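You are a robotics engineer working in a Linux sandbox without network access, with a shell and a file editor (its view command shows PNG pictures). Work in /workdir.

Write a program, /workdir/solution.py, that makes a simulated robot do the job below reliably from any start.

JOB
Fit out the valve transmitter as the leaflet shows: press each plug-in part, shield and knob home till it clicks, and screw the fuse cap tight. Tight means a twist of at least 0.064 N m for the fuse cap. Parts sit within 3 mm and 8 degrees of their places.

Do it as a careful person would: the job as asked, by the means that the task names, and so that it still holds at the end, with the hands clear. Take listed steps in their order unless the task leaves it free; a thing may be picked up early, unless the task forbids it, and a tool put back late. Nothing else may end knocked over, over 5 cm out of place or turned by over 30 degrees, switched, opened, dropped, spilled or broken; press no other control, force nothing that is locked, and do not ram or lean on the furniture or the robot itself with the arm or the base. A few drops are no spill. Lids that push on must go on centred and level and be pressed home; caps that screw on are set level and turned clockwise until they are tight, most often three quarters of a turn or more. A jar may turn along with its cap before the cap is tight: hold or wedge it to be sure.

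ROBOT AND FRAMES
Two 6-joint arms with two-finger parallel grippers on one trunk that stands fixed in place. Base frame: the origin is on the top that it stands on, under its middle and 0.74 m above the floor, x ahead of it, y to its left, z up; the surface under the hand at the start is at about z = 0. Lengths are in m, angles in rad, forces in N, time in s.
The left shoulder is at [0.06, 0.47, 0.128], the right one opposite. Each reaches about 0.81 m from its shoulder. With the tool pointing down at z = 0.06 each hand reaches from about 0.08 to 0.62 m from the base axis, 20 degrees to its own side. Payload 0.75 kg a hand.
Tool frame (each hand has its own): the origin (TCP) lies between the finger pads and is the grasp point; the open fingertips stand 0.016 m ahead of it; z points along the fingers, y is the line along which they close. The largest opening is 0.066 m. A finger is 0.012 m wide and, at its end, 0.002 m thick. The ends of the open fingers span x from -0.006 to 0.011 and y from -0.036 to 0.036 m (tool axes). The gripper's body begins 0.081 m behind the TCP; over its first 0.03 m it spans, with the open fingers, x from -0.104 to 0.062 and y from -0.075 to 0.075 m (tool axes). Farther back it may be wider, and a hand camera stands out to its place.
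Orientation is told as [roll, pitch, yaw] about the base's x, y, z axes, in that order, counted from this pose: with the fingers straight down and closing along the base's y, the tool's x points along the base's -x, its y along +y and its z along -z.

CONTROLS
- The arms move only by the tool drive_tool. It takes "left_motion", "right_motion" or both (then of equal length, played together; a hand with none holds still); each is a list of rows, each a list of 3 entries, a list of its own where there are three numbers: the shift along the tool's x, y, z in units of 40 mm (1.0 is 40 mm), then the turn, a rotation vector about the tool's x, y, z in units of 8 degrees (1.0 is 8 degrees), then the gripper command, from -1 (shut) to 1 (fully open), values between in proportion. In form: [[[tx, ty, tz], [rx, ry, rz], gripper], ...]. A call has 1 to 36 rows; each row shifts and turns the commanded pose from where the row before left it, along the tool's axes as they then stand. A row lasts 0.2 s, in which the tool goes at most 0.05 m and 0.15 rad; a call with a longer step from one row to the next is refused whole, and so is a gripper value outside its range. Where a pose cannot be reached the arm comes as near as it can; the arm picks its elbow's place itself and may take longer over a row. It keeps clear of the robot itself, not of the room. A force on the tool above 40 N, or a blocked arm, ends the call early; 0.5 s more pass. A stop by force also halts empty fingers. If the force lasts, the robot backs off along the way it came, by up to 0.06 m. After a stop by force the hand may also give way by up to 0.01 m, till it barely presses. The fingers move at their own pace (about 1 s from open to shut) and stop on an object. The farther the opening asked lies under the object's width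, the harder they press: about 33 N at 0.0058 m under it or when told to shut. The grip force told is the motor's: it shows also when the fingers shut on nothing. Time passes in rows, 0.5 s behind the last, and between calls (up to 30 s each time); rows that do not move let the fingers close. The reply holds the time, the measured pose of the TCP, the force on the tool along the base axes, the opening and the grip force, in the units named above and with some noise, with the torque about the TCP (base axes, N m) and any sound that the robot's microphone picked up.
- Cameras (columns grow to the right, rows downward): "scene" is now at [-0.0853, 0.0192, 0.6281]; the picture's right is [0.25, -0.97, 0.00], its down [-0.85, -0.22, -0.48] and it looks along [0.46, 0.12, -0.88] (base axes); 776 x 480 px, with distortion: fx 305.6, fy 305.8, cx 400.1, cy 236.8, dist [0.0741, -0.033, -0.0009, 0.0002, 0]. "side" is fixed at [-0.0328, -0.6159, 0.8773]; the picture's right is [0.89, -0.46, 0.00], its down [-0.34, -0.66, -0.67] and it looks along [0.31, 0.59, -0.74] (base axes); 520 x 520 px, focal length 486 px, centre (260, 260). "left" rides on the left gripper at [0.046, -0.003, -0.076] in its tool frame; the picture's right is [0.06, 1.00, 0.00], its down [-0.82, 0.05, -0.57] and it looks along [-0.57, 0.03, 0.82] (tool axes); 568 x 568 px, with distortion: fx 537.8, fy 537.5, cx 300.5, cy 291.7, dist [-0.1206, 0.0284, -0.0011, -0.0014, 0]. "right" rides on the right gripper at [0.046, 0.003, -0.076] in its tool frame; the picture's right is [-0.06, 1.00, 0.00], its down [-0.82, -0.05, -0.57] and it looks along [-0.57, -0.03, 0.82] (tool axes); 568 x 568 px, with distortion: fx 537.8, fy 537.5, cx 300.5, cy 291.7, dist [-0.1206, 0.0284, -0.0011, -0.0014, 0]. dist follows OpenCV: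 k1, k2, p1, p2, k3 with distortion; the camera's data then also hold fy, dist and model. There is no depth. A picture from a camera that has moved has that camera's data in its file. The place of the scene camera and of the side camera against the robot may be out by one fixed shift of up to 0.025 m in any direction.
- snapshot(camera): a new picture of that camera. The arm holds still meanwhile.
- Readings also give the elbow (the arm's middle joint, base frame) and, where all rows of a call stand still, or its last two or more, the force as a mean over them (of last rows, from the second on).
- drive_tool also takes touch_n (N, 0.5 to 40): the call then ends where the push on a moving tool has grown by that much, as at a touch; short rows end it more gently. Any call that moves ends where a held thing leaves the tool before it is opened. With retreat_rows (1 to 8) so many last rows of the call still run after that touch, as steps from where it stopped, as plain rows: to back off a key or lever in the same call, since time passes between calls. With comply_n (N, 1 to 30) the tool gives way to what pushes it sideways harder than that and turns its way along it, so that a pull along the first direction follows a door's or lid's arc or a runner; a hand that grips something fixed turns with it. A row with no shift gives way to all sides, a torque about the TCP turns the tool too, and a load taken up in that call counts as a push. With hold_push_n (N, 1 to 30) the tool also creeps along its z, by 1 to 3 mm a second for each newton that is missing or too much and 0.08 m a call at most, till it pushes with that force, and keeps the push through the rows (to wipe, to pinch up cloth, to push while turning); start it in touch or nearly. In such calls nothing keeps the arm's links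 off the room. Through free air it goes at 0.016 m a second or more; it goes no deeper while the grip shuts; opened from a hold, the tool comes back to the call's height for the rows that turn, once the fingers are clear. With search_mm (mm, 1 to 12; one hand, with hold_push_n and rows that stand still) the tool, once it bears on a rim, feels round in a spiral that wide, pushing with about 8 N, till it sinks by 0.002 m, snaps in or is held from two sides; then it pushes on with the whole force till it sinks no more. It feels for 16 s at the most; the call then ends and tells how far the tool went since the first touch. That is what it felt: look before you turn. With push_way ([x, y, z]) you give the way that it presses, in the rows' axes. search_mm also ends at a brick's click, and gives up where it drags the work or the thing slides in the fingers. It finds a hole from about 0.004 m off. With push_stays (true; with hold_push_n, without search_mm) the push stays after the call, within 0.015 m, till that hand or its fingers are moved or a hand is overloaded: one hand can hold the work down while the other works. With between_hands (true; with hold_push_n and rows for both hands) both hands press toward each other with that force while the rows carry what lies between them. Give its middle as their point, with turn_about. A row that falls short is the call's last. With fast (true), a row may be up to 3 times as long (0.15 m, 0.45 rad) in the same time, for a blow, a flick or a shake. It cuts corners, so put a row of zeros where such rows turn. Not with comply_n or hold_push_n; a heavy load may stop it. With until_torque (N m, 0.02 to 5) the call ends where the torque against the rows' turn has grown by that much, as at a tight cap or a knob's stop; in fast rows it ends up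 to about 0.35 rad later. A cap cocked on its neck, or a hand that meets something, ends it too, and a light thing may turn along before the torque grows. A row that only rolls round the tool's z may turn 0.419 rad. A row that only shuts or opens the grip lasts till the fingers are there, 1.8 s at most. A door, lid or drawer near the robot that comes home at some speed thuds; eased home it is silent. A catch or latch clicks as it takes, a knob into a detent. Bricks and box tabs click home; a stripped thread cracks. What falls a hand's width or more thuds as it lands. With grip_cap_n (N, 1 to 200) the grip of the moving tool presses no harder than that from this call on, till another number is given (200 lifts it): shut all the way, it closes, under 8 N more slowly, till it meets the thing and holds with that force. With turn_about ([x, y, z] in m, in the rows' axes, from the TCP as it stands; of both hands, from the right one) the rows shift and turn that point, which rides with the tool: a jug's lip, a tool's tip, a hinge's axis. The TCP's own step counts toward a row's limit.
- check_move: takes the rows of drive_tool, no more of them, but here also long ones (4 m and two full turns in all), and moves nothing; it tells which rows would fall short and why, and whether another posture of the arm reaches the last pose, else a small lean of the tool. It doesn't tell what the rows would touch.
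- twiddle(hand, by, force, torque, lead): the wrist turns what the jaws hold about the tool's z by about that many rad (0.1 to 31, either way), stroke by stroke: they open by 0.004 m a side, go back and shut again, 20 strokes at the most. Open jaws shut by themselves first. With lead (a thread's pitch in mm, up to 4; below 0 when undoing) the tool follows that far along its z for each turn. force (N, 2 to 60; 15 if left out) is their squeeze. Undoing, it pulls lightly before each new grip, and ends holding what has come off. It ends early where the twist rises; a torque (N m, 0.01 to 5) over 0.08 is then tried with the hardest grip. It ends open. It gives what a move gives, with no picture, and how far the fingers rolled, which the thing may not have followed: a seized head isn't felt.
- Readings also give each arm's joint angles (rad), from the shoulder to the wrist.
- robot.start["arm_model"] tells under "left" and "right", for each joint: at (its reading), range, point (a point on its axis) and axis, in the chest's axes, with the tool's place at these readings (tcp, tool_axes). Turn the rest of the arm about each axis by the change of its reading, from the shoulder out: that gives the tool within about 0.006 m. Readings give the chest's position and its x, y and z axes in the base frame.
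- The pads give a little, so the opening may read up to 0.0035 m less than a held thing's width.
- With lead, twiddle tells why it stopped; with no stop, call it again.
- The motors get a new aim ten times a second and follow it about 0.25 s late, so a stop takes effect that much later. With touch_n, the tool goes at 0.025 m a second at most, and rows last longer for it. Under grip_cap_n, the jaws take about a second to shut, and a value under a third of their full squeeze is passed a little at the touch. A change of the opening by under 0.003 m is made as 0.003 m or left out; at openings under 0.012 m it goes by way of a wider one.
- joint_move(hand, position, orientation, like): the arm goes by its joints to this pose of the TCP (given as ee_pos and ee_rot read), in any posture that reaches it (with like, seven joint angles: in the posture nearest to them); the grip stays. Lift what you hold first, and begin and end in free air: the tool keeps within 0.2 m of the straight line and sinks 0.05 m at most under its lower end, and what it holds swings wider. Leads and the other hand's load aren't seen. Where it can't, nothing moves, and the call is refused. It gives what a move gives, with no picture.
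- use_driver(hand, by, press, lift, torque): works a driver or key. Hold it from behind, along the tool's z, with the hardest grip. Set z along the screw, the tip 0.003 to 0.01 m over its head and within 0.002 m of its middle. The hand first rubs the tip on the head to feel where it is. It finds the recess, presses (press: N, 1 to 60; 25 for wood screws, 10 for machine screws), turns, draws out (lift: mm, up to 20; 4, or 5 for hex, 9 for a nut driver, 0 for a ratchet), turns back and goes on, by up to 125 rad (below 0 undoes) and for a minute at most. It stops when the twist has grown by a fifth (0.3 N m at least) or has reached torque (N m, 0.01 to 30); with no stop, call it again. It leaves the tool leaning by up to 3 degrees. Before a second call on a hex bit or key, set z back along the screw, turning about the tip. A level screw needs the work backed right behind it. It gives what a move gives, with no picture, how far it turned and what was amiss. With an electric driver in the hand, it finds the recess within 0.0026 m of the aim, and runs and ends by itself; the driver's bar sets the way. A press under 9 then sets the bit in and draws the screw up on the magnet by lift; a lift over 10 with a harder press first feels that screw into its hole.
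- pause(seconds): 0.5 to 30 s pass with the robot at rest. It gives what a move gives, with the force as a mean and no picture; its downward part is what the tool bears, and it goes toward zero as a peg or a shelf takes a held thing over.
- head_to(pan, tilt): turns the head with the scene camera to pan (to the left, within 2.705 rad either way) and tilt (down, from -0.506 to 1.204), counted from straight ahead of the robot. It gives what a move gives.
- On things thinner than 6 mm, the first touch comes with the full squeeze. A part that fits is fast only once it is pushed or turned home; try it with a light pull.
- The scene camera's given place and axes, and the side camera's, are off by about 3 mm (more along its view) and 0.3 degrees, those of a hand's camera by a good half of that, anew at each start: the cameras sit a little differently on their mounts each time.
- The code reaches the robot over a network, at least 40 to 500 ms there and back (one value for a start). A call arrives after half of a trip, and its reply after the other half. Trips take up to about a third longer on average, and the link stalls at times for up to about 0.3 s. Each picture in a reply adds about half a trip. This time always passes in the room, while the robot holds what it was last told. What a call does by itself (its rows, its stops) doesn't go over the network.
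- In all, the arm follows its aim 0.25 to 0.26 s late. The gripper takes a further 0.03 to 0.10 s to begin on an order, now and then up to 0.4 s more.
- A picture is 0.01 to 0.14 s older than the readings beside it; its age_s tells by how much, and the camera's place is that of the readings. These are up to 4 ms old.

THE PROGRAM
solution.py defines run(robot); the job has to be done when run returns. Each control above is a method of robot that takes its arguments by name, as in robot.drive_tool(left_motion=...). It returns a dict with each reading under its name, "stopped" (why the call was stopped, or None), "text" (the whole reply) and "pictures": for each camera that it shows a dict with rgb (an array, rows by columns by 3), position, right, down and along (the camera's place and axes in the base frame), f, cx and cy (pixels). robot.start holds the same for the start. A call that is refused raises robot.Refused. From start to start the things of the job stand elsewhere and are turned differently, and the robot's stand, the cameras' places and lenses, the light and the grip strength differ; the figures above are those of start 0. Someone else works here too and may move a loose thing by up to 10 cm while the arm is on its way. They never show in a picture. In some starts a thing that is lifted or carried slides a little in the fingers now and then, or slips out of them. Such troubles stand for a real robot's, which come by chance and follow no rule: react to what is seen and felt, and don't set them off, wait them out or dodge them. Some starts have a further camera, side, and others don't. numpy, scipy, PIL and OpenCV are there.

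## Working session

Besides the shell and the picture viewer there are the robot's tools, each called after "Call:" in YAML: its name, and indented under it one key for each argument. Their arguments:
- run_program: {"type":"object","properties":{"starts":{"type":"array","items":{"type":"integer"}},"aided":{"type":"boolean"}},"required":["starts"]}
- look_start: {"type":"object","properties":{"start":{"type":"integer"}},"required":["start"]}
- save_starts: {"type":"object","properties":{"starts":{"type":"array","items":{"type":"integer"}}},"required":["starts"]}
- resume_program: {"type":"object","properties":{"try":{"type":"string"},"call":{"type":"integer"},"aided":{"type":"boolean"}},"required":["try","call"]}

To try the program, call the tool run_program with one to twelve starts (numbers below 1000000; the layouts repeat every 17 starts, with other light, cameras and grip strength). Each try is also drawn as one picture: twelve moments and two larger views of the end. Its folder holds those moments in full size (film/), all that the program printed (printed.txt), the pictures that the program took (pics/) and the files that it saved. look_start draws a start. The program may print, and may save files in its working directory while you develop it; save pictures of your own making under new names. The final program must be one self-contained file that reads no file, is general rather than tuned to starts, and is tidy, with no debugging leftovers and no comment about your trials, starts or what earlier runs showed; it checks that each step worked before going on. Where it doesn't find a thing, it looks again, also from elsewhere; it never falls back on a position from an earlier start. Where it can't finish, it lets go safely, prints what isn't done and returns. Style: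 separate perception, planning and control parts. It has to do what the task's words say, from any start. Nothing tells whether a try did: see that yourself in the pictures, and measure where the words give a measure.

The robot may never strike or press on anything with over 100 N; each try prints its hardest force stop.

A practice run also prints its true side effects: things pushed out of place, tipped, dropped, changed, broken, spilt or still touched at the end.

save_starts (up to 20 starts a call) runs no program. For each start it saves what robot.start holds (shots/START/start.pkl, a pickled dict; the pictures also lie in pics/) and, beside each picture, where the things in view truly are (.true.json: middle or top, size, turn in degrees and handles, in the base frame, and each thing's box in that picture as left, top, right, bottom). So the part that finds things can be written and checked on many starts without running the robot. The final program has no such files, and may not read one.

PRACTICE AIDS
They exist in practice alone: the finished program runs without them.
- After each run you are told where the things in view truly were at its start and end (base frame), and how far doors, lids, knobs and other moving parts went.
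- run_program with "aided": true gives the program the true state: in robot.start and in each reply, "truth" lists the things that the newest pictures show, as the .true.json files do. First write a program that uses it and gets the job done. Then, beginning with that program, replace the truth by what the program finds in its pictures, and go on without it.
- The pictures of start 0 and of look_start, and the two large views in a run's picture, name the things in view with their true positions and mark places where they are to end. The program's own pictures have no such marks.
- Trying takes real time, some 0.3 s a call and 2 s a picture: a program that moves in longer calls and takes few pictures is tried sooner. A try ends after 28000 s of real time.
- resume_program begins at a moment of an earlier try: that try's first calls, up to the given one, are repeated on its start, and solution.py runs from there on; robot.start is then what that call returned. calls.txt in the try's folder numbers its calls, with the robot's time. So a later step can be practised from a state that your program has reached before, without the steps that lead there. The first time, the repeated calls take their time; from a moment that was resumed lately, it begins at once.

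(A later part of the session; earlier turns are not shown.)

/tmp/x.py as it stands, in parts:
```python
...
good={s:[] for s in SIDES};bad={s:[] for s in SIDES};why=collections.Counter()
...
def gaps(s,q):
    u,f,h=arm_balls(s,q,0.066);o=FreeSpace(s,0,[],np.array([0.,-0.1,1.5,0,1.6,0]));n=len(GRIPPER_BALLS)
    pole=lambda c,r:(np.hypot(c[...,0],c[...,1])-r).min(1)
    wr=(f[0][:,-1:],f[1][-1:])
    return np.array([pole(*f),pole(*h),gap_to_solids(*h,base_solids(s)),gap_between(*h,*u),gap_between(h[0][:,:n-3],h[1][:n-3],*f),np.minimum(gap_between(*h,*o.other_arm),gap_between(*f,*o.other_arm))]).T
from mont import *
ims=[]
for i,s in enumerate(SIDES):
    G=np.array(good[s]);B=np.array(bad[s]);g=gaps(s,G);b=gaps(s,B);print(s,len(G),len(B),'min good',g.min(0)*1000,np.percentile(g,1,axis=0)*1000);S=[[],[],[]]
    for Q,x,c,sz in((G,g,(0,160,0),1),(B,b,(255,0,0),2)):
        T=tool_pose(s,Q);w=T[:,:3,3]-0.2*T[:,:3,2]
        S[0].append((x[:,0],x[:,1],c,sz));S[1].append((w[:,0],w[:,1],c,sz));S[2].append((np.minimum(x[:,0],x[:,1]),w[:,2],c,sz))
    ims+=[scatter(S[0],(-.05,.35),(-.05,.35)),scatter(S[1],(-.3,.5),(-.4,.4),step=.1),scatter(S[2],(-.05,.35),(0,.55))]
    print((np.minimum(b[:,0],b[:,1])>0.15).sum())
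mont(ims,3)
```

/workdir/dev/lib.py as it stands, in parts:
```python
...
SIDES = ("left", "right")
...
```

View /workdir/tmp/a.png

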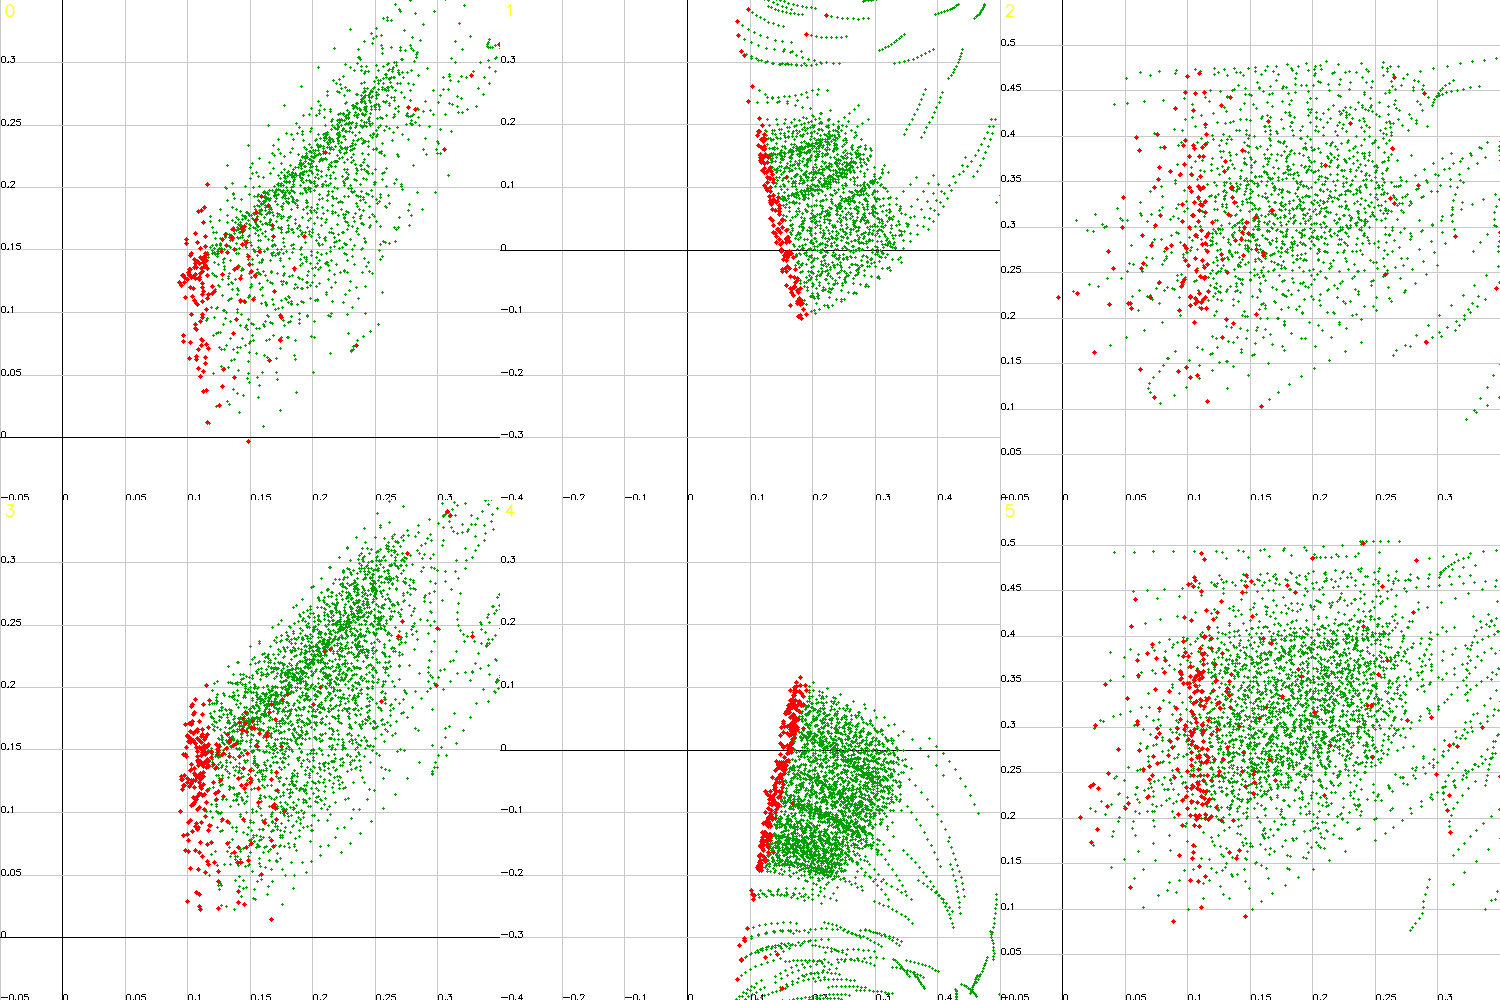

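```bash
cd /workdir/dev; python - <<'E'
s=open('/tmp/x.py').read();s=s[:s.index('from mont import')]+'''
for i,s in enumerate(SIDES):
    G=np.array(good[s]);B=np.array(bad[s]);g=gaps(s,G);b=gaps(s,B);sg=1 if s=='right' else -1
    print(s,'good q0 range',np.sort(sg*G[:,0])[[0,1,2,3,-4,-3,-2,-1]].round(4)*1000,'bad',np.sort(sg*B[:,0])[::8])
    for q,x in zip(B,b):
        if sg*q[0]<1.365 and (sg*q[0]>-1.3):print(q,x*1000)
'''
open('/tmp/x.py','w').write(s)
E
python /tmp/x.py
```

```text
Counter({"the arm would meet the robot's body": 466})
left good q0 range [-1149.3 -1137.8 -1128.3 -1123.4  1349.9  1349.9  1354.2  1358.9] bad [-1.2   0.08  1.3   1.35  1.35  1.36  1.36  1.36  1.36  1.36  1.37  1.37  1.37  1.37  1.38  1.38  1.38  1.39  1.39  1.39  1.4   1.4 ]
[-1.36  0.18  1.39  0.66  1.32 -1.6 ] [114.54 137.62  40.   274.56  11.4  357.58]
[-1.35  0.51  1.56 -0.56  1.41  1.11] [115.49  37.35  40.   254.74  11.4  324.28]
[-1.36  0.43  1.48 -1.05  0.93  0.08] [112.69  36.76  40.   286.67  11.4  273.37]
[-0.8  -1.18  2.72  0.55  1.55  2.73] [399.58 414.1  -22.97   3.75   0.33 778.67]
[-1.36  0.64  1.   -0.06  1.66 -2.46] [111.37  78.43  40.   218.32  -0.47 303.46]
[-1.35 -0.16  2.1  -0.36  0.81  0.39] [174.9   96.06  40.   234.82  11.4  429.38]
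[-1.36  0.86  0.81 -0.67  0.86 -0.66] [110.21 143.75  40.   281.23  11.4  168.16]
[-0.76 -0.34  2.64  0.43  1.01 -2.21] [347.26 365.29  11.44 102.66  11.4  691.57]
[-1.36  0.29  2.02  1.19  1.16  0.59] [131.05 153.6   40.   238.57  11.4  462.34]
[-1.36  0.68  0.87 -1.23  1.23 -2.61] [110.6   48.84  40.   249.42  11.4  203.07]
[-1.36  0.89  0.57  1.01  1.38 -1.34] [108.71 180.89  40.   260.17  11.4  221.67]
[-1.36  0.76  0.94  0.56  1.87  0.21] [112.05 142.49  40.   222.08  11.4  296.46]
[-0.08 -0.46  2.56 -0.33  1.68  2.44] [413.4  372.63 -28.44  45.07  -0.61 740.72]
[-1.35  0.9   0.82  0.92  1.98  1.84] [114.12 137.84  40.   192.11   0.82 279.  ]
[-1.36  0.19  1.93 -1.44  0.37  1.93] [127.89  40.64  40.   273.89  11.4  320.12]
[-1.36  0.3   1.81  1.25  1.06 -0.16] [114.79 143.7   40.   272.47  11.4  366.82]
[-1.36  0.56  1.4  -0.09  0.45  1.75] [111.77  77.61  40.   295.32  11.4  259.09]
[-1.35  0.48  1.26  0.8   1.52 -0.3 ] [114.75 147.19  40.   265.49  11.4  298.74]
[-1.35  0.81  1.    0.77  0.89 -2.14] [112.58 171.67  40.   284.56  11.4  264.98]
[-1.36 -0.    1.86  0.03  1.72 -0.39] [140.   135.86  40.   182.48  11.4  469.53]
[ 1.2  -0.73  2.52 -0.56  1.59  1.77] [265.93 492.62  14.43  61.43  11.4  651.59]
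[-1.35  0.85  0.8   0.93  1.1   1.47] [113.5  183.67  40.   275.06  11.4  234.89]
[-1.36  0.43  1.71 -0.36  0.64  0.2 ] [112.81  52.94  40.   286.07  11.4  310.58]
[-1.36  0.67  1.57 -2.25  0.7   0.41] [110.42  93.18  40.   291.23  11.4  210.59]
[ 1.18 -0.73  2.05  0.09  1.65  1.05] [265.86 540.65  40.   140.52  11.4  651.92]
[-1.3   0.24  1.98 -1.53  0.94  1.11] [148.62  -3.19  40.   259.58  11.4  359.32]
[-1.36  0.89  0.88 -0.48  1.87  1.4 ] [108.78  55.33  40.   208.58  11.4  268.26]
[-0.53 -0.08  2.69 -0.62  1.31  1.18] [389.   291.38  -4.88  81.83  11.4  648.39]
[-1.36  0.1   1.97 -0.12  0.86  0.14] [136.43  83.1   40.   252.15  11.4  386.87]
[-1.36  0.05  2.07 -0.45  1.86 -0.24] [148.66 144.76  40.   134.74  11.4  494.27]
[-1.36  0.48  1.21  0.15  1.66 -1.85] [111.64 109.    40.   235.    10.8  338.55]
[-1.36  0.76  0.57  0.22  1.04  1.92] [109.87 128.32  40.   270.48  11.4  200.42]
[-1.35  0.62  1.39  0.29  1.52  0.25] [116.25 111.46  40.   259.53  11.4  338.4 ]
[-1.36  0.21  1.64  0.43  1.88  1.7 ] [116.51 114.66  40.   186.3    7.06 416.19]
[-1.36  0.35  1.65  0.4   1.69 -0.53] [112.19 132.54  40.   219.41  11.4  399.39]
[-1.35  0.36  1.17  0.72  1.49 -0.29] [115.18 141.91  40.   270.09  11.4  296.64]
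[-1.15 -0.9   2.71  0.14  1.11 -2.22] [349.48 314.49 -25.53  77.54  11.4  692.41]
[-1.35  0.66  1.01 -0.27  1.44  0.81] [115.19  74.45  40.   271.43  11.4  232.89]
[-1.36  1.11  0.69  1.05  1.78  1.97] [108.34 156.18  40.   212.8    4.58 271.91]
[ 1.16 -0.23  2.28 -0.37  1.67 -2.42] [402.86 580.53  40.    85.03  -0.16 780.14]
[-1.35  0.04  1.84  0.61  1.43 -0.02] [135.67 159.16  40.   222.41  11.4  431.99]
[-1.35  0.51  1.52 -0.57  1.5   1.89] [115.9   11.74  40.   240.06  11.4  351.6 ]
[-1.36 -0.15  2.3   0.98  0.59 -0.74] [193.28 161.11  40.   205.56  11.4  466.39]
[-1.35  0.49  1.63  1.08  1.22  2.01] [115.05 146.7   40.   263.19  11.4  384.9 ]
[-1.35 -0.06  1.93  0.64  0.29 -1.49] [152.49 110.71  40.   273.26  11.4  366.93]
[ 0.28 -0.88  2.74 -0.65  1.5  -2.89] [375.9  366.71 -25.56   6.69   1.1  734.74]
[-1.36  0.83  0.77  0.02  1.42 -2.08] [112.11 123.4   40.   262.1   11.4  260.56]
[-1.36  0.45  1.07  0.71  1.8   2.12] [111.92 114.26  40.   220.62   0.97 333.77]
[-1.36  0.44  1.64  0.84  1.75 -0.3 ] [109.29 138.95  40.   217.98  11.4  387.39]
[-0.87 -0.91  2.86 -0.89  1.   -1.57] [377.55 258.31 -31.08  86.08  11.4  648.16]
[ 0.15 -0.26  2.51 -0.08  1.82  0.52] [408.8  436.07 -25.32  53.66  11.4  788.32]
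[-1.35 -0.22  2.1   0.48  0.88  1.37] [185.56 135.3   40.   218.94  11.4  480.75]
[-1.35  0.3   1.86 -0.38  2.1   2.21] [121.68 117.05  40.   125.79 -14.38 434.1 ]
[-0.34 -0.56  2.54 -0.22  1.59  2.38] [416.56 350.79 -24.88  54.74   3.33 723.68]
[ 1.18 -0.66  2.42  0.16  1.76 -0.41] [284.42 520.68   7.63  71.01  11.4  668.95]
[-1.36  0.45  1.49  0.44  1.6   0.95] [111.97  98.57  40.   233.43  11.4  370.55]
[-1.36  0.91  0.82  0.8   1.11  1.07] [111.59 181.69  40.   275.65  11.4  255.38]
[-1.36  0.89  0.5   0.5   1.91  1.78] [111.96 119.99  40.   197.88   4.34 269.13]
[ 0.53  0.03  2.38 -0.09  1.7   1.95] [458.1  513.01  -2.9   70.37   7.29 824.87]
[-1.35  0.92  1.09 -1.54  0.84 -1.01] [115.24 102.08  40.   286.54  11.4  188.48]
[-1.35  0.72  0.6   1.04  1.96 -1.13] [114.21 160.62  40.   190.13  11.4  287.73]
[-1.36 -0.05  2.18  1.06  0.64 -1.97] [168.76 160.99  40.   228.27  11.4  454.31]
[ 1.17 -0.24  2.37 -0.    1.76  0.03] [400.11 549.78  17.07  77.52  11.4  777.54]
[-1.36  0.24  1.76  0.07  1.2   1.78] [117.03  71.34  40.   237.02  11.4  402.23]
[-0.51 -0.89  2.43 -0.2   2.04 -0.44] [398.26 350.93   9.17  25.07  10.69 729.44]
[-1.35  0.98  0.44 -0.89  1.84 -2.79] [114.71  63.77  40.   175.14 -18.51 224.08]
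[-1.36  0.28  1.64  0.56  1.54 -1.55] [111.38 135.3   40.   224.19  11.4  407.59]
[-1.35  0.61  0.77 -0.37  1.61  1.51] [114.71  59.3   40.   242.22  11.4  260.73]
[-1.36  1.08  0.47 -0.78  1.45  2.48] [108.96  70.04  40.   218.93   6.88 183.62]
[-1.36  0.44  2.25  0.49  1.58  2.61] [159.58 192.92  40.    89.99   0.66 524.63]
[-1.36  0.26  2.62 -2.35  0.99 -0.01] [234.97  73.89  40.   153.16  11.4  485.75]
[-1.35  1.16  0.69  1.42  1.29 -1.2 ] [115.79 202.15  40.   265.49  11.4  257.81]
[-1.36  0.6   1.39  1.22  0.5  -0.41] [108.16 140.82  40.   294.71  11.4  244.7 ]
[-1.36  0.22  1.57  0.37  1.94  0.57] [112.42 117.16  40.   205.05  11.4  404.59]
[-1.36  0.73  0.69  0.56  1.84  1.11] [110.11 151.15  40.   213.89  11.4  277.37]
[-1.35 -0.08  2.14 -0.08  0.98 -0.38] [169.54 117.09  40.   209.17  11.4  463.4 ]
[-1.35  0.66  1.06  0.65  1.83 -1.3 ] [114.74 152.71  40.   214.12  11.4  315.59]
right good q0 range [-1181.  -1157.8 -1147.7 -1146.   1354.   1358.2  1369.7  1374. ] bad [-1.22 -1.16 -0.62  0.39  1.34  1.35  1.35  1.35  1.35  1.35  1.36  1.36  1.36  1.36  1.36  1.36  1.36  1.37  1.37  1.37  1.37  1.37  1.37  1.37  1.38  1.38  1.38  1.38  1.38  1.38  1.38  1.38  1.39
  1.39  1.39  1.39  1.4 ]
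[-1.18 -0.67  2.15 -0.27  1.77 -0.81] [280.76 541.    40.   112.44  11.4  665.56]
[ 1.35  0.61  1.27 -0.75  0.79  2.12] [115.67 152.76  40.   289.82  11.4  286.24]
[ 1.36  1.02  1.01 -0.92  2.03  1.73] [111.32 160.8   40.   189.38   1.6  309.72]
[-0.7  -0.77  2.9   0.97  0.4   2.21] [309.43 487.54 -25.39  92.69  11.4  697.67]
[ 1.36  0.37  1.26 -0.7   0.41  0.58] [112.71 132.08  40.   295.44  11.4  236.42]
[ 1.35  1.05  0.4  -0.75  0.63 -0.53] [115.16 201.58  40.   270.34  11.4  153.66]
[ 1.36  0.12  2.11 -0.48  1.38  1.97] [146.53 171.13  40.   158.19  11.4  490.34]
[1.35 0.57 1.36 0.28 0.73 0.1 ] [115.04 107.73  40.   291.07  11.4  264.49]
[1.36 0.41 1.51 0.77 0.42 0.78] [108.58  87.93  40.   295.3   11.4  232.76]
[ 1.36  0.64  0.91 -0.84  1.83 -1.3 ] [111.03 150.53  40.   212.35  11.4  300.61]
[-1.16  0.06  1.98 -0.02  1.66 -0.95] [488.2  669.51  40.   158.59  11.4  860.72]
[ 1.36  0.24  1.84 -0.55  0.79 -1.08] [119.38  75.89  40.   272.29  11.4  391.78]
[ 1.35  0.29  1.99 -2.34  0.51  0.19] [131.86  93.17  40.   270.    11.4  357.53]
[ 0.76 -0.54  2.8  -0.75  0.76 -1.89] [364.05 372.88 -19.71  92.32  11.4  729.11]
[-0.41  0.13  2.65  0.86  1.41  0.97] [470.86 392.31  -1.36  73.81  11.4  761.33]
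[1.36 0.   2.05 0.31 0.53 0.63] [151.19  75.11  40.   250.34  11.4  405.17]
[ 1.36  0.65  1.29 -0.63  0.47  0.43] [111.05 145.4   40.   294.89  11.4  242.46]
[ 1.36  0.92  0.33 -0.47  0.93  1.84] [111.88 178.29  40.   262.7   11.4  156.09]
[ 1.36  0.7   1.23 -1.48  0.78  0.82] [112.08 162.13  40.   289.31  11.4  248.88]
[ 1.35  0.53  1.44 -0.54  1.48  0.82] [112.65 136.71  40.   263.64  11.4  357.03]
[ 0.86 -1.08  2.55 -0.05  1.73  1.18] [388.46 363.55 -31.15  38.7   11.4  737.39]
[ 1.36  0.64  0.86 -0.4   1.17  1.94] [107.89 148.94  40.   275.59  11.4  245.92]
[ 0.25 -0.33  2.51  0.05  1.53  1.66] [412.88 399.43 -15.97  55.72  11.4  744.4 ]
[ 0.31 -0.67  2.78  0.46  0.9   0.04] [419.05 350.31   7.69  99.23  11.4  710.8 ]
[ 1.36 -0.19  1.69  0.09  1.25 -1.96] [168.07 105.03  40.   243.76  11.4  435.23]
[ 1.36  0.12  2.05  0.99  0.52 -0.26] [140.84  37.13  40.   253.18  11.4  383.25]
[ 0.1  -0.09  2.64 -0.49  1.37 -2.19] [415.66 433.02 -23.08  47.21  11.4  785.38]
[ 1.35  0.59  1.05 -0.87  0.74  1.42] [113.79 158.42  40.   288.29  11.4  223.04]
[ 1.35  0.58  0.88  0.15  1.09 -1.54] [114.37  96.93  40.   278.29  11.4  233.21]
[ 1.04 -0.2   2.75 -0.97  1.06 -1.16] [310.79 337.62  12.09 104.47  11.4  676.02]
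[ 1.35 -0.03  2.1   0.13  0.65  0.5 ] [161.83  92.1   40.   238.33  11.4  436.  ]
[ 1.36 -0.11  2.06 -0.98  0.84 -2.3 ] [163.95 163.34  40.   205.71  11.4  464.89]
[ 1.36  0.61  0.92 -0.9   0.99  0.88] [109.48 157.59  40.   280.81  11.4  232.55]
[ 1.36 -0.08  1.78  0.54  1.87 -0.56] [147.34  72.01  40.   185.69  11.4  444.71]
[ 1.36 -0.11  1.72 -0.49  1.71  0.79] [151.98 173.02  40.   214.86  11.4  471.61]
[ 1.36  0.75  0.32 -0.31  1.68 -0.74] [111.35 139.98  40.   240.63  11.4  220.24]
[ 1.36 -0.05  1.89 -0.22  1.76 -0.66] [147.13 122.6   40.   169.18  11.4  471.91]
[ 1.36  0.62  1.72 -1.01  1.55 -0.06] [109.03 141.89  40.   240.81  11.4  402.13]
[ 1.36  0.57  0.98 -0.84  1.29  1.94] [109.94 151.78  40.   274.55  11.4  260.78]
[-1.17 -0.2   2.21  0.12  1.77  0.76] [413.23 584.8   40.   101.5   11.4  789.9 ]
[ 1.35 -0.04  2.18  0.67  0.75  0.15] [169.15  72.77  40.   222.41  11.4  445.1 ]
[1.35 0.19 1.29 0.42 1.48 1.1 ] [116.84  58.23  40.   258.46  11.4  340.45]
[ 0.06 -0.43  2.61 -0.19  1.33  0.32] [412.85 441.59  -8.54  74.36  11.4  788.83]
[ 1.36  0.11  2.06 -1.3   1.   -1.03] [144.33 166.45  40.   244.44  11.4  444.96]
[ 1.35  0.06  2.13 -0.01  1.31  0.19] [155.66 152.84  40.   165.16  11.4  482.71]
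[-1.19 -0.11  2.05  0.13  1.48  1.03] [437.82 665.34  40.   155.59  11.4  813.19]
[ 1.36  0.19  2.17  0.24  1.53 -0.27] [150.71 127.36  40.   136.18  11.4  498.27]
[-0.85 -0.53  2.5   0.02  1.85 -2.4 ] [335.75 475.39 -27.91  38.27  -6.09 721.05]
[ 1.35 -0.06  2.17 -0.56  0.59 -2.71] [170.82 131.85  40.   192.65  11.4  469.15]
[ 1.35  0.25  1.54 -0.39  1.36 -1.13] [117.02  85.93  40.   255.12  11.4  373.66]
[ 1.36  0.67  0.89 -1.04  2.   -1.  ] [111.4  156.07  40.   199.6   11.4  297.56]
[ 1.36  0.72  1.12 -0.14  1.71  1.54] [109.56 104.26  40.   230.62  11.4  308.07]
[ 1.36  0.63  1.29  0.37  1.68 -1.51] [110.35  22.7   40.   231.35  11.4  325.55]
[1.32 0.16 2.21 1.76 0.67 1.34] [167.25  14.64  40.   229.64  11.4  395.55]
[-0.11 -0.64  2.5   0.17  1.89 -2.44] [401.71 392.65 -22.7   32.76  -9.25 765.66]
[ 1.36  0.41  1.13 -0.33  0.55  1.14] [110.78 131.3   40.   292.67  11.4  228.7 ]
[1.3  0.4  1.88 1.27 0.79 0.77] [141.15  27.72  40.   272.29  11.4  350.24]
[ 1.36  0.58  0.5  -0.18  1.95  1.61] [111.08 114.06  40.   194.87   6.43 296.57]
[ 1.35  0.64  0.78 -0.83  1.93  0.37] [113.6  153.99  40.   217.19  11.4  270.69]
[-1.19 -0.21  2.18  0.01  1.73  0.41] [408.71 613.    40.   121.08  11.4  785.63]
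[1.35 0.3  1.93 0.71 0.77 0.92] [124.45  53.11  40.   264.18  11.4  375.46]
[ 1.36 -0.08  2.13  0.76  0.5   1.18] [166.83  77.7   40.   239.3   11.4  397.87]
[-1.05 -0.87  2.78  1.2   1.46  2.29] [247.79 433.41 -13.27  31.48   9.31 637.  ]
[ 1.35  0.33  1.77 -1.44  0.79  1.39] [118.95 144.2   40.   282.16  11.4  344.87]
[ 1.36 -0.1   1.58 -0.42  1.68  2.08] [151.24 168.09  40.   211.57   5.5  474.18]
[ 1.36  0.19  1.94 -0.65  1.38 -0.9 ] [126.23 125.62  40.   196.7   11.4  455.15]
[ 1.36  0.46  1.12 -0.36  1.74 -1.01] [107.93 102.38  40.   231.07  11.4  320.47]
[ 1.35  0.58  1.76 -1.17  1.34 -1.58] [114.12 147.93  40.   253.5   11.4  411.45]
[ 1.36  0.46  1.71 -1.94  0.54 -0.28] [109.85 114.8   40.   291.31  11.4  312.76]
[-0.75 -0.67  2.66  0.37  1.67 -0.97] [316.16 427.93  -8.53  47.35  11.4  704.63]
[ 1.35  0.35  1.54 -0.68  1.35  0.9 ] [112.87 138.11  40.   273.86  11.4  352.31]
[ 1.36  0.67  0.72 -0.09  0.68 -2.31] [111.91 128.69  40.   282.24  11.4  178.02]
[1.36 0.49 1.58 0.54 0.74 1.46] [109.31  67.95  40.   289.68  11.4  303.89]
[ 1.35  0.66  0.64 -0.2   1.27 -2.9 ] [116.54 136.99  40.   235.74   9.56 246.68]
[ 0.27 -0.45  2.58  0.4   1.76  1.14] [418.16 362.99 -22.24  33.6   11.4  732.18]
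[-1.22 -0.75  2.37  0.63  1.51 -1.21] [260.06 520.14  40.   117.75  11.4  645.78]
[1.35 0.88 0.7  0.04 1.34 1.75] [115.16 140.43  40.   267.57  11.4  238.01]
[ 1.36  0.47  1.14 -0.59  0.49 -2.3 ] [111.37 138.74  40.   293.5   11.4  222.55]
[1.36 0.85 0.53 0.1  0.92 1.67] [112.06 166.68  40.   271.56  11.4  174.75]
[ 1.36 -0.04  1.8   0.1   0.82 -0.79] [142.31  60.04  40.   274.93  11.4  377.75]
[1.36 1.03 0.83 1.41 0.33 1.52] [109.73 172.86  40.   288.35  11.4  160.83]
[ 1.35  0.41  0.8  -0.1   1.67  1.93] [113.21 114.4   40.   235.03   8.81 306.84]
[ 1.33  0.76  1.27  0.67  1.79 -0.38] [124.47  23.08  40.   233.92  11.4  300.86]
[-1.21 -0.66  1.95 -0.22  1.82  0.59] [283.06 561.82  40.   160.63  11.4  667.13]
[ 1.36  0.22  1.62 -0.63  1.99  1.08] [115.12 141.94  40.   189.04  11.4  411.61]
[-1.13 -0.4   2.51  0.25  1.63  0.52] [354.68 517.74 -15.1   69.64  11.4  735.15]
[1.34 0.87 0.97 0.87 0.36 0.71] [117.1  168.02  40.   291.97  11.4  164.49]
[1.36 0.67 1.02 0.24 0.61 0.53] [111.73 147.61  40.   290.34  11.4  187.02]
[ 1.35  0.74  0.94 -0.97  1.82 -1.43] [115.78 162.17  40.   211.87  11.4  301.68]
[-0.63 -0.88  2.74  0.38  1.25 -0.34] [309.82 449.23 -24.5   67.1   11.4  695.6 ]
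[ 1.36  0.62  1.29  0.24  2.09 -1.21] [109.67  24.63  40.   186.26   0.24 330.54]
[ 1.36  0.36  1.51 -0.37  0.33 -1.24] [110.42  75.66  40.   296.19  11.4  274.57]
[ 1.35  0.5   1.41 -1.19  0.67 -0.52] [115.83 147.68  40.   292.09  11.4  278.89]
[ 1.34  0.99  0.73  0.17  0.32 -0.42] [117.68 189.61  40.   286.2   11.4  175.37]
[-0.62 -1.12  2.7   0.02  1.27  2.94] [295.19 451.15  -3.04  20.15   9.27 675.07]
[1.34 0.65 1.22 0.5  0.82 2.21] [117.41  89.86  40.   288.9   11.4  248.8 ]
[ 1.36  0.75  0.85  0.78  1.25 -0.29] [110.92  92.2   40.   272.99  11.4  190.34]
[-1.2  -1.08  2.54  0.82  1.88  1.02] [190.81 422.67  35.44  48.28  11.4  580.5 ]
[ 1.35  0.52  1.54 -1.84  0.55  0.82] [115.79 142.6   40.   293.59  11.4  269.51]
[ 1.36  0.58  1.13 -0.74  1.14 -0.28] [111.9  151.97  40.   280.78  11.4  261.53]
[ 1.35  0.16  1.5  -1.05  1.23 -2.39] [119.47 148.54  40.   252.3   11.4  377.81]
[ 1.35  0.67  0.8   0.96  1.04 -2.28] [116.26  60.51  40.   275.47  11.4  165.66]
[ 1.36  0.39  1.55 -0.73  1.52  0.88] [112.17 139.01  40.   254.27  11.4  363.22]
[ 1.36  0.46  1.75 -2.43  0.7  -0.73] [109.52 127.92  40.   288.27  11.4  303.28]
[1.35 0.52 1.14 0.47 1.27 2.72] [114.36  51.86  40.   243.81  10.6  273.01]
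[ 1.35  0.55  1.18 -0.83  0.94  1.71] [116.56 154.6   40.   285.88  11.4  264.29]
[-1.19 -0.77  2.11  0.04  1.55 -0.81] [255.96 545.4   40.   149.79  11.4  642.54]
[ 1.36  0.12  1.77 -0.67  1.62  0.21] [125.53 152.94  40.   212.21  11.4  424.2 ]
[-1.12 -0.85  2.58  0.35  1.76 -2.38] [244.07 444.14 -34.76  34.48  -2.44 633.41]
[ 1.35  0.59  1.47 -1.72  0.52 -1.14] [114.77 146.29  40.   294.37  11.4  278.4 ]
[ 1.35  0.69  1.31 -1.64  0.67 -0.7 ] [114.78 159.71  40.   291.89  11.4  258.1 ]
[ 1.35  0.49  0.96 -0.9   1.68 -0.  ] [113.35 148.69  40.   242.98  11.4  276.53]
[ 1.36  0.93  0.75 -0.97  1.29 -1.19] [112.86 186.78  40.   268.68  11.4  252.73]
[ 0.39 -1.01  2.67 -0.07  1.43  2.09] [413.14 399.54 -40.91  41.99  11.4  767.39]
[ 1.35  0.26  1.86 -1.18  0.92 -1.74] [124.59 149.58  40.   266.98  11.4  408.37]
[ 1.35  0.23  1.55 -0.2   1.48 -1.69] [116.16  74.03  40.   234.62  11.4  394.76]
[ 1.35  0.32  1.32 -0.36  2.   -0.04] [112.79 122.31  40.   205.66  11.4  368.51]
[ 1.36  0.26  1.78 -0.41  1.86  2.09] [116.95 140.76  40.   173.19  -0.38 426.1 ]
[ 1.35  0.47  1.38 -0.64  0.81 -0.4 ] [113.19 139.19  40.   289.52  11.4  270.12]
[ 1.35  0.5   0.95 -0.92  1.43 -0.61] [113.54 151.4   40.   270.05  11.4  270.67]
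[ 1.36 -0.12  2.07 -0.75  1.   -0.69] [167.1  126.52  40.   221.83  11.4  460.31]
[ 1.36 -0.06  1.58 -0.39  1.97  0.16] [144.   165.21  40.   195.14  11.4  452.72]
[ 1.36  0.35  2.07 -1.87  1.09 -0.47] [133.7  156.63  40.   247.04  11.4  427.83]
[ 1.36  0.46  1.26 -0.65  1.91 -1.08] [110.31 120.41  40.   207.77  11.4  345.42]
[ 1.35 -0.05  1.89 -1.26  0.91 -0.6 ] [150.04 133.59  40.   268.01  11.4  410.95]
[ 1.35  0.45  1.49 -0.52  1.57  1.32] [115.17 136.33  40.   234.86  11.4  371.85]
[ 1.36  0.82  0.99 -0.66  0.8   1.95] [107.99 166.66  40.   286.45  11.4  247.07]
[ 1.36 -0.25  1.75 -0.52  1.72 -2.15] [179.76 194.07  40.   190.06   2.98 518.26]
[ 1.36  1.03  0.42 -0.79  2.03 -2.32] [109.55 123.89  40.   186.1  -14.38 262.22]
[ 1.13 -0.36  2.76 -0.96  1.51 -2.13] [308.04 340.54 -42.95  25.85  10.14 677.39]
[ 1.35  0.56  1.43 -0.85  1.42 -2.14] [115.28 147.17  40.   253.87  11.4  354.06]
[ 1.36  0.09  2.03 -1.22  0.79  0.06] [142.95 121.93  40.   252.01  11.4  400.84]
[ 1.36  0.6   1.28 -0.51  0.61  0.1 ] [108.85 139.79  40.   292.99  11.4  237.19]
[ 1.35  0.14  1.66 -1.07  0.46  1.32] [123.36 135.81  40.   293.04  11.4  309.94]
[ 1.35  0.84  0.96 -0.45  1.72 -0.65] [114.85 139.72  40.   249.63  11.4  291.46]
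[1.36 0.05 1.76 0.12 1.36 2.34] [128.29  94.05  40.   211.64  11.4  435.68]
```

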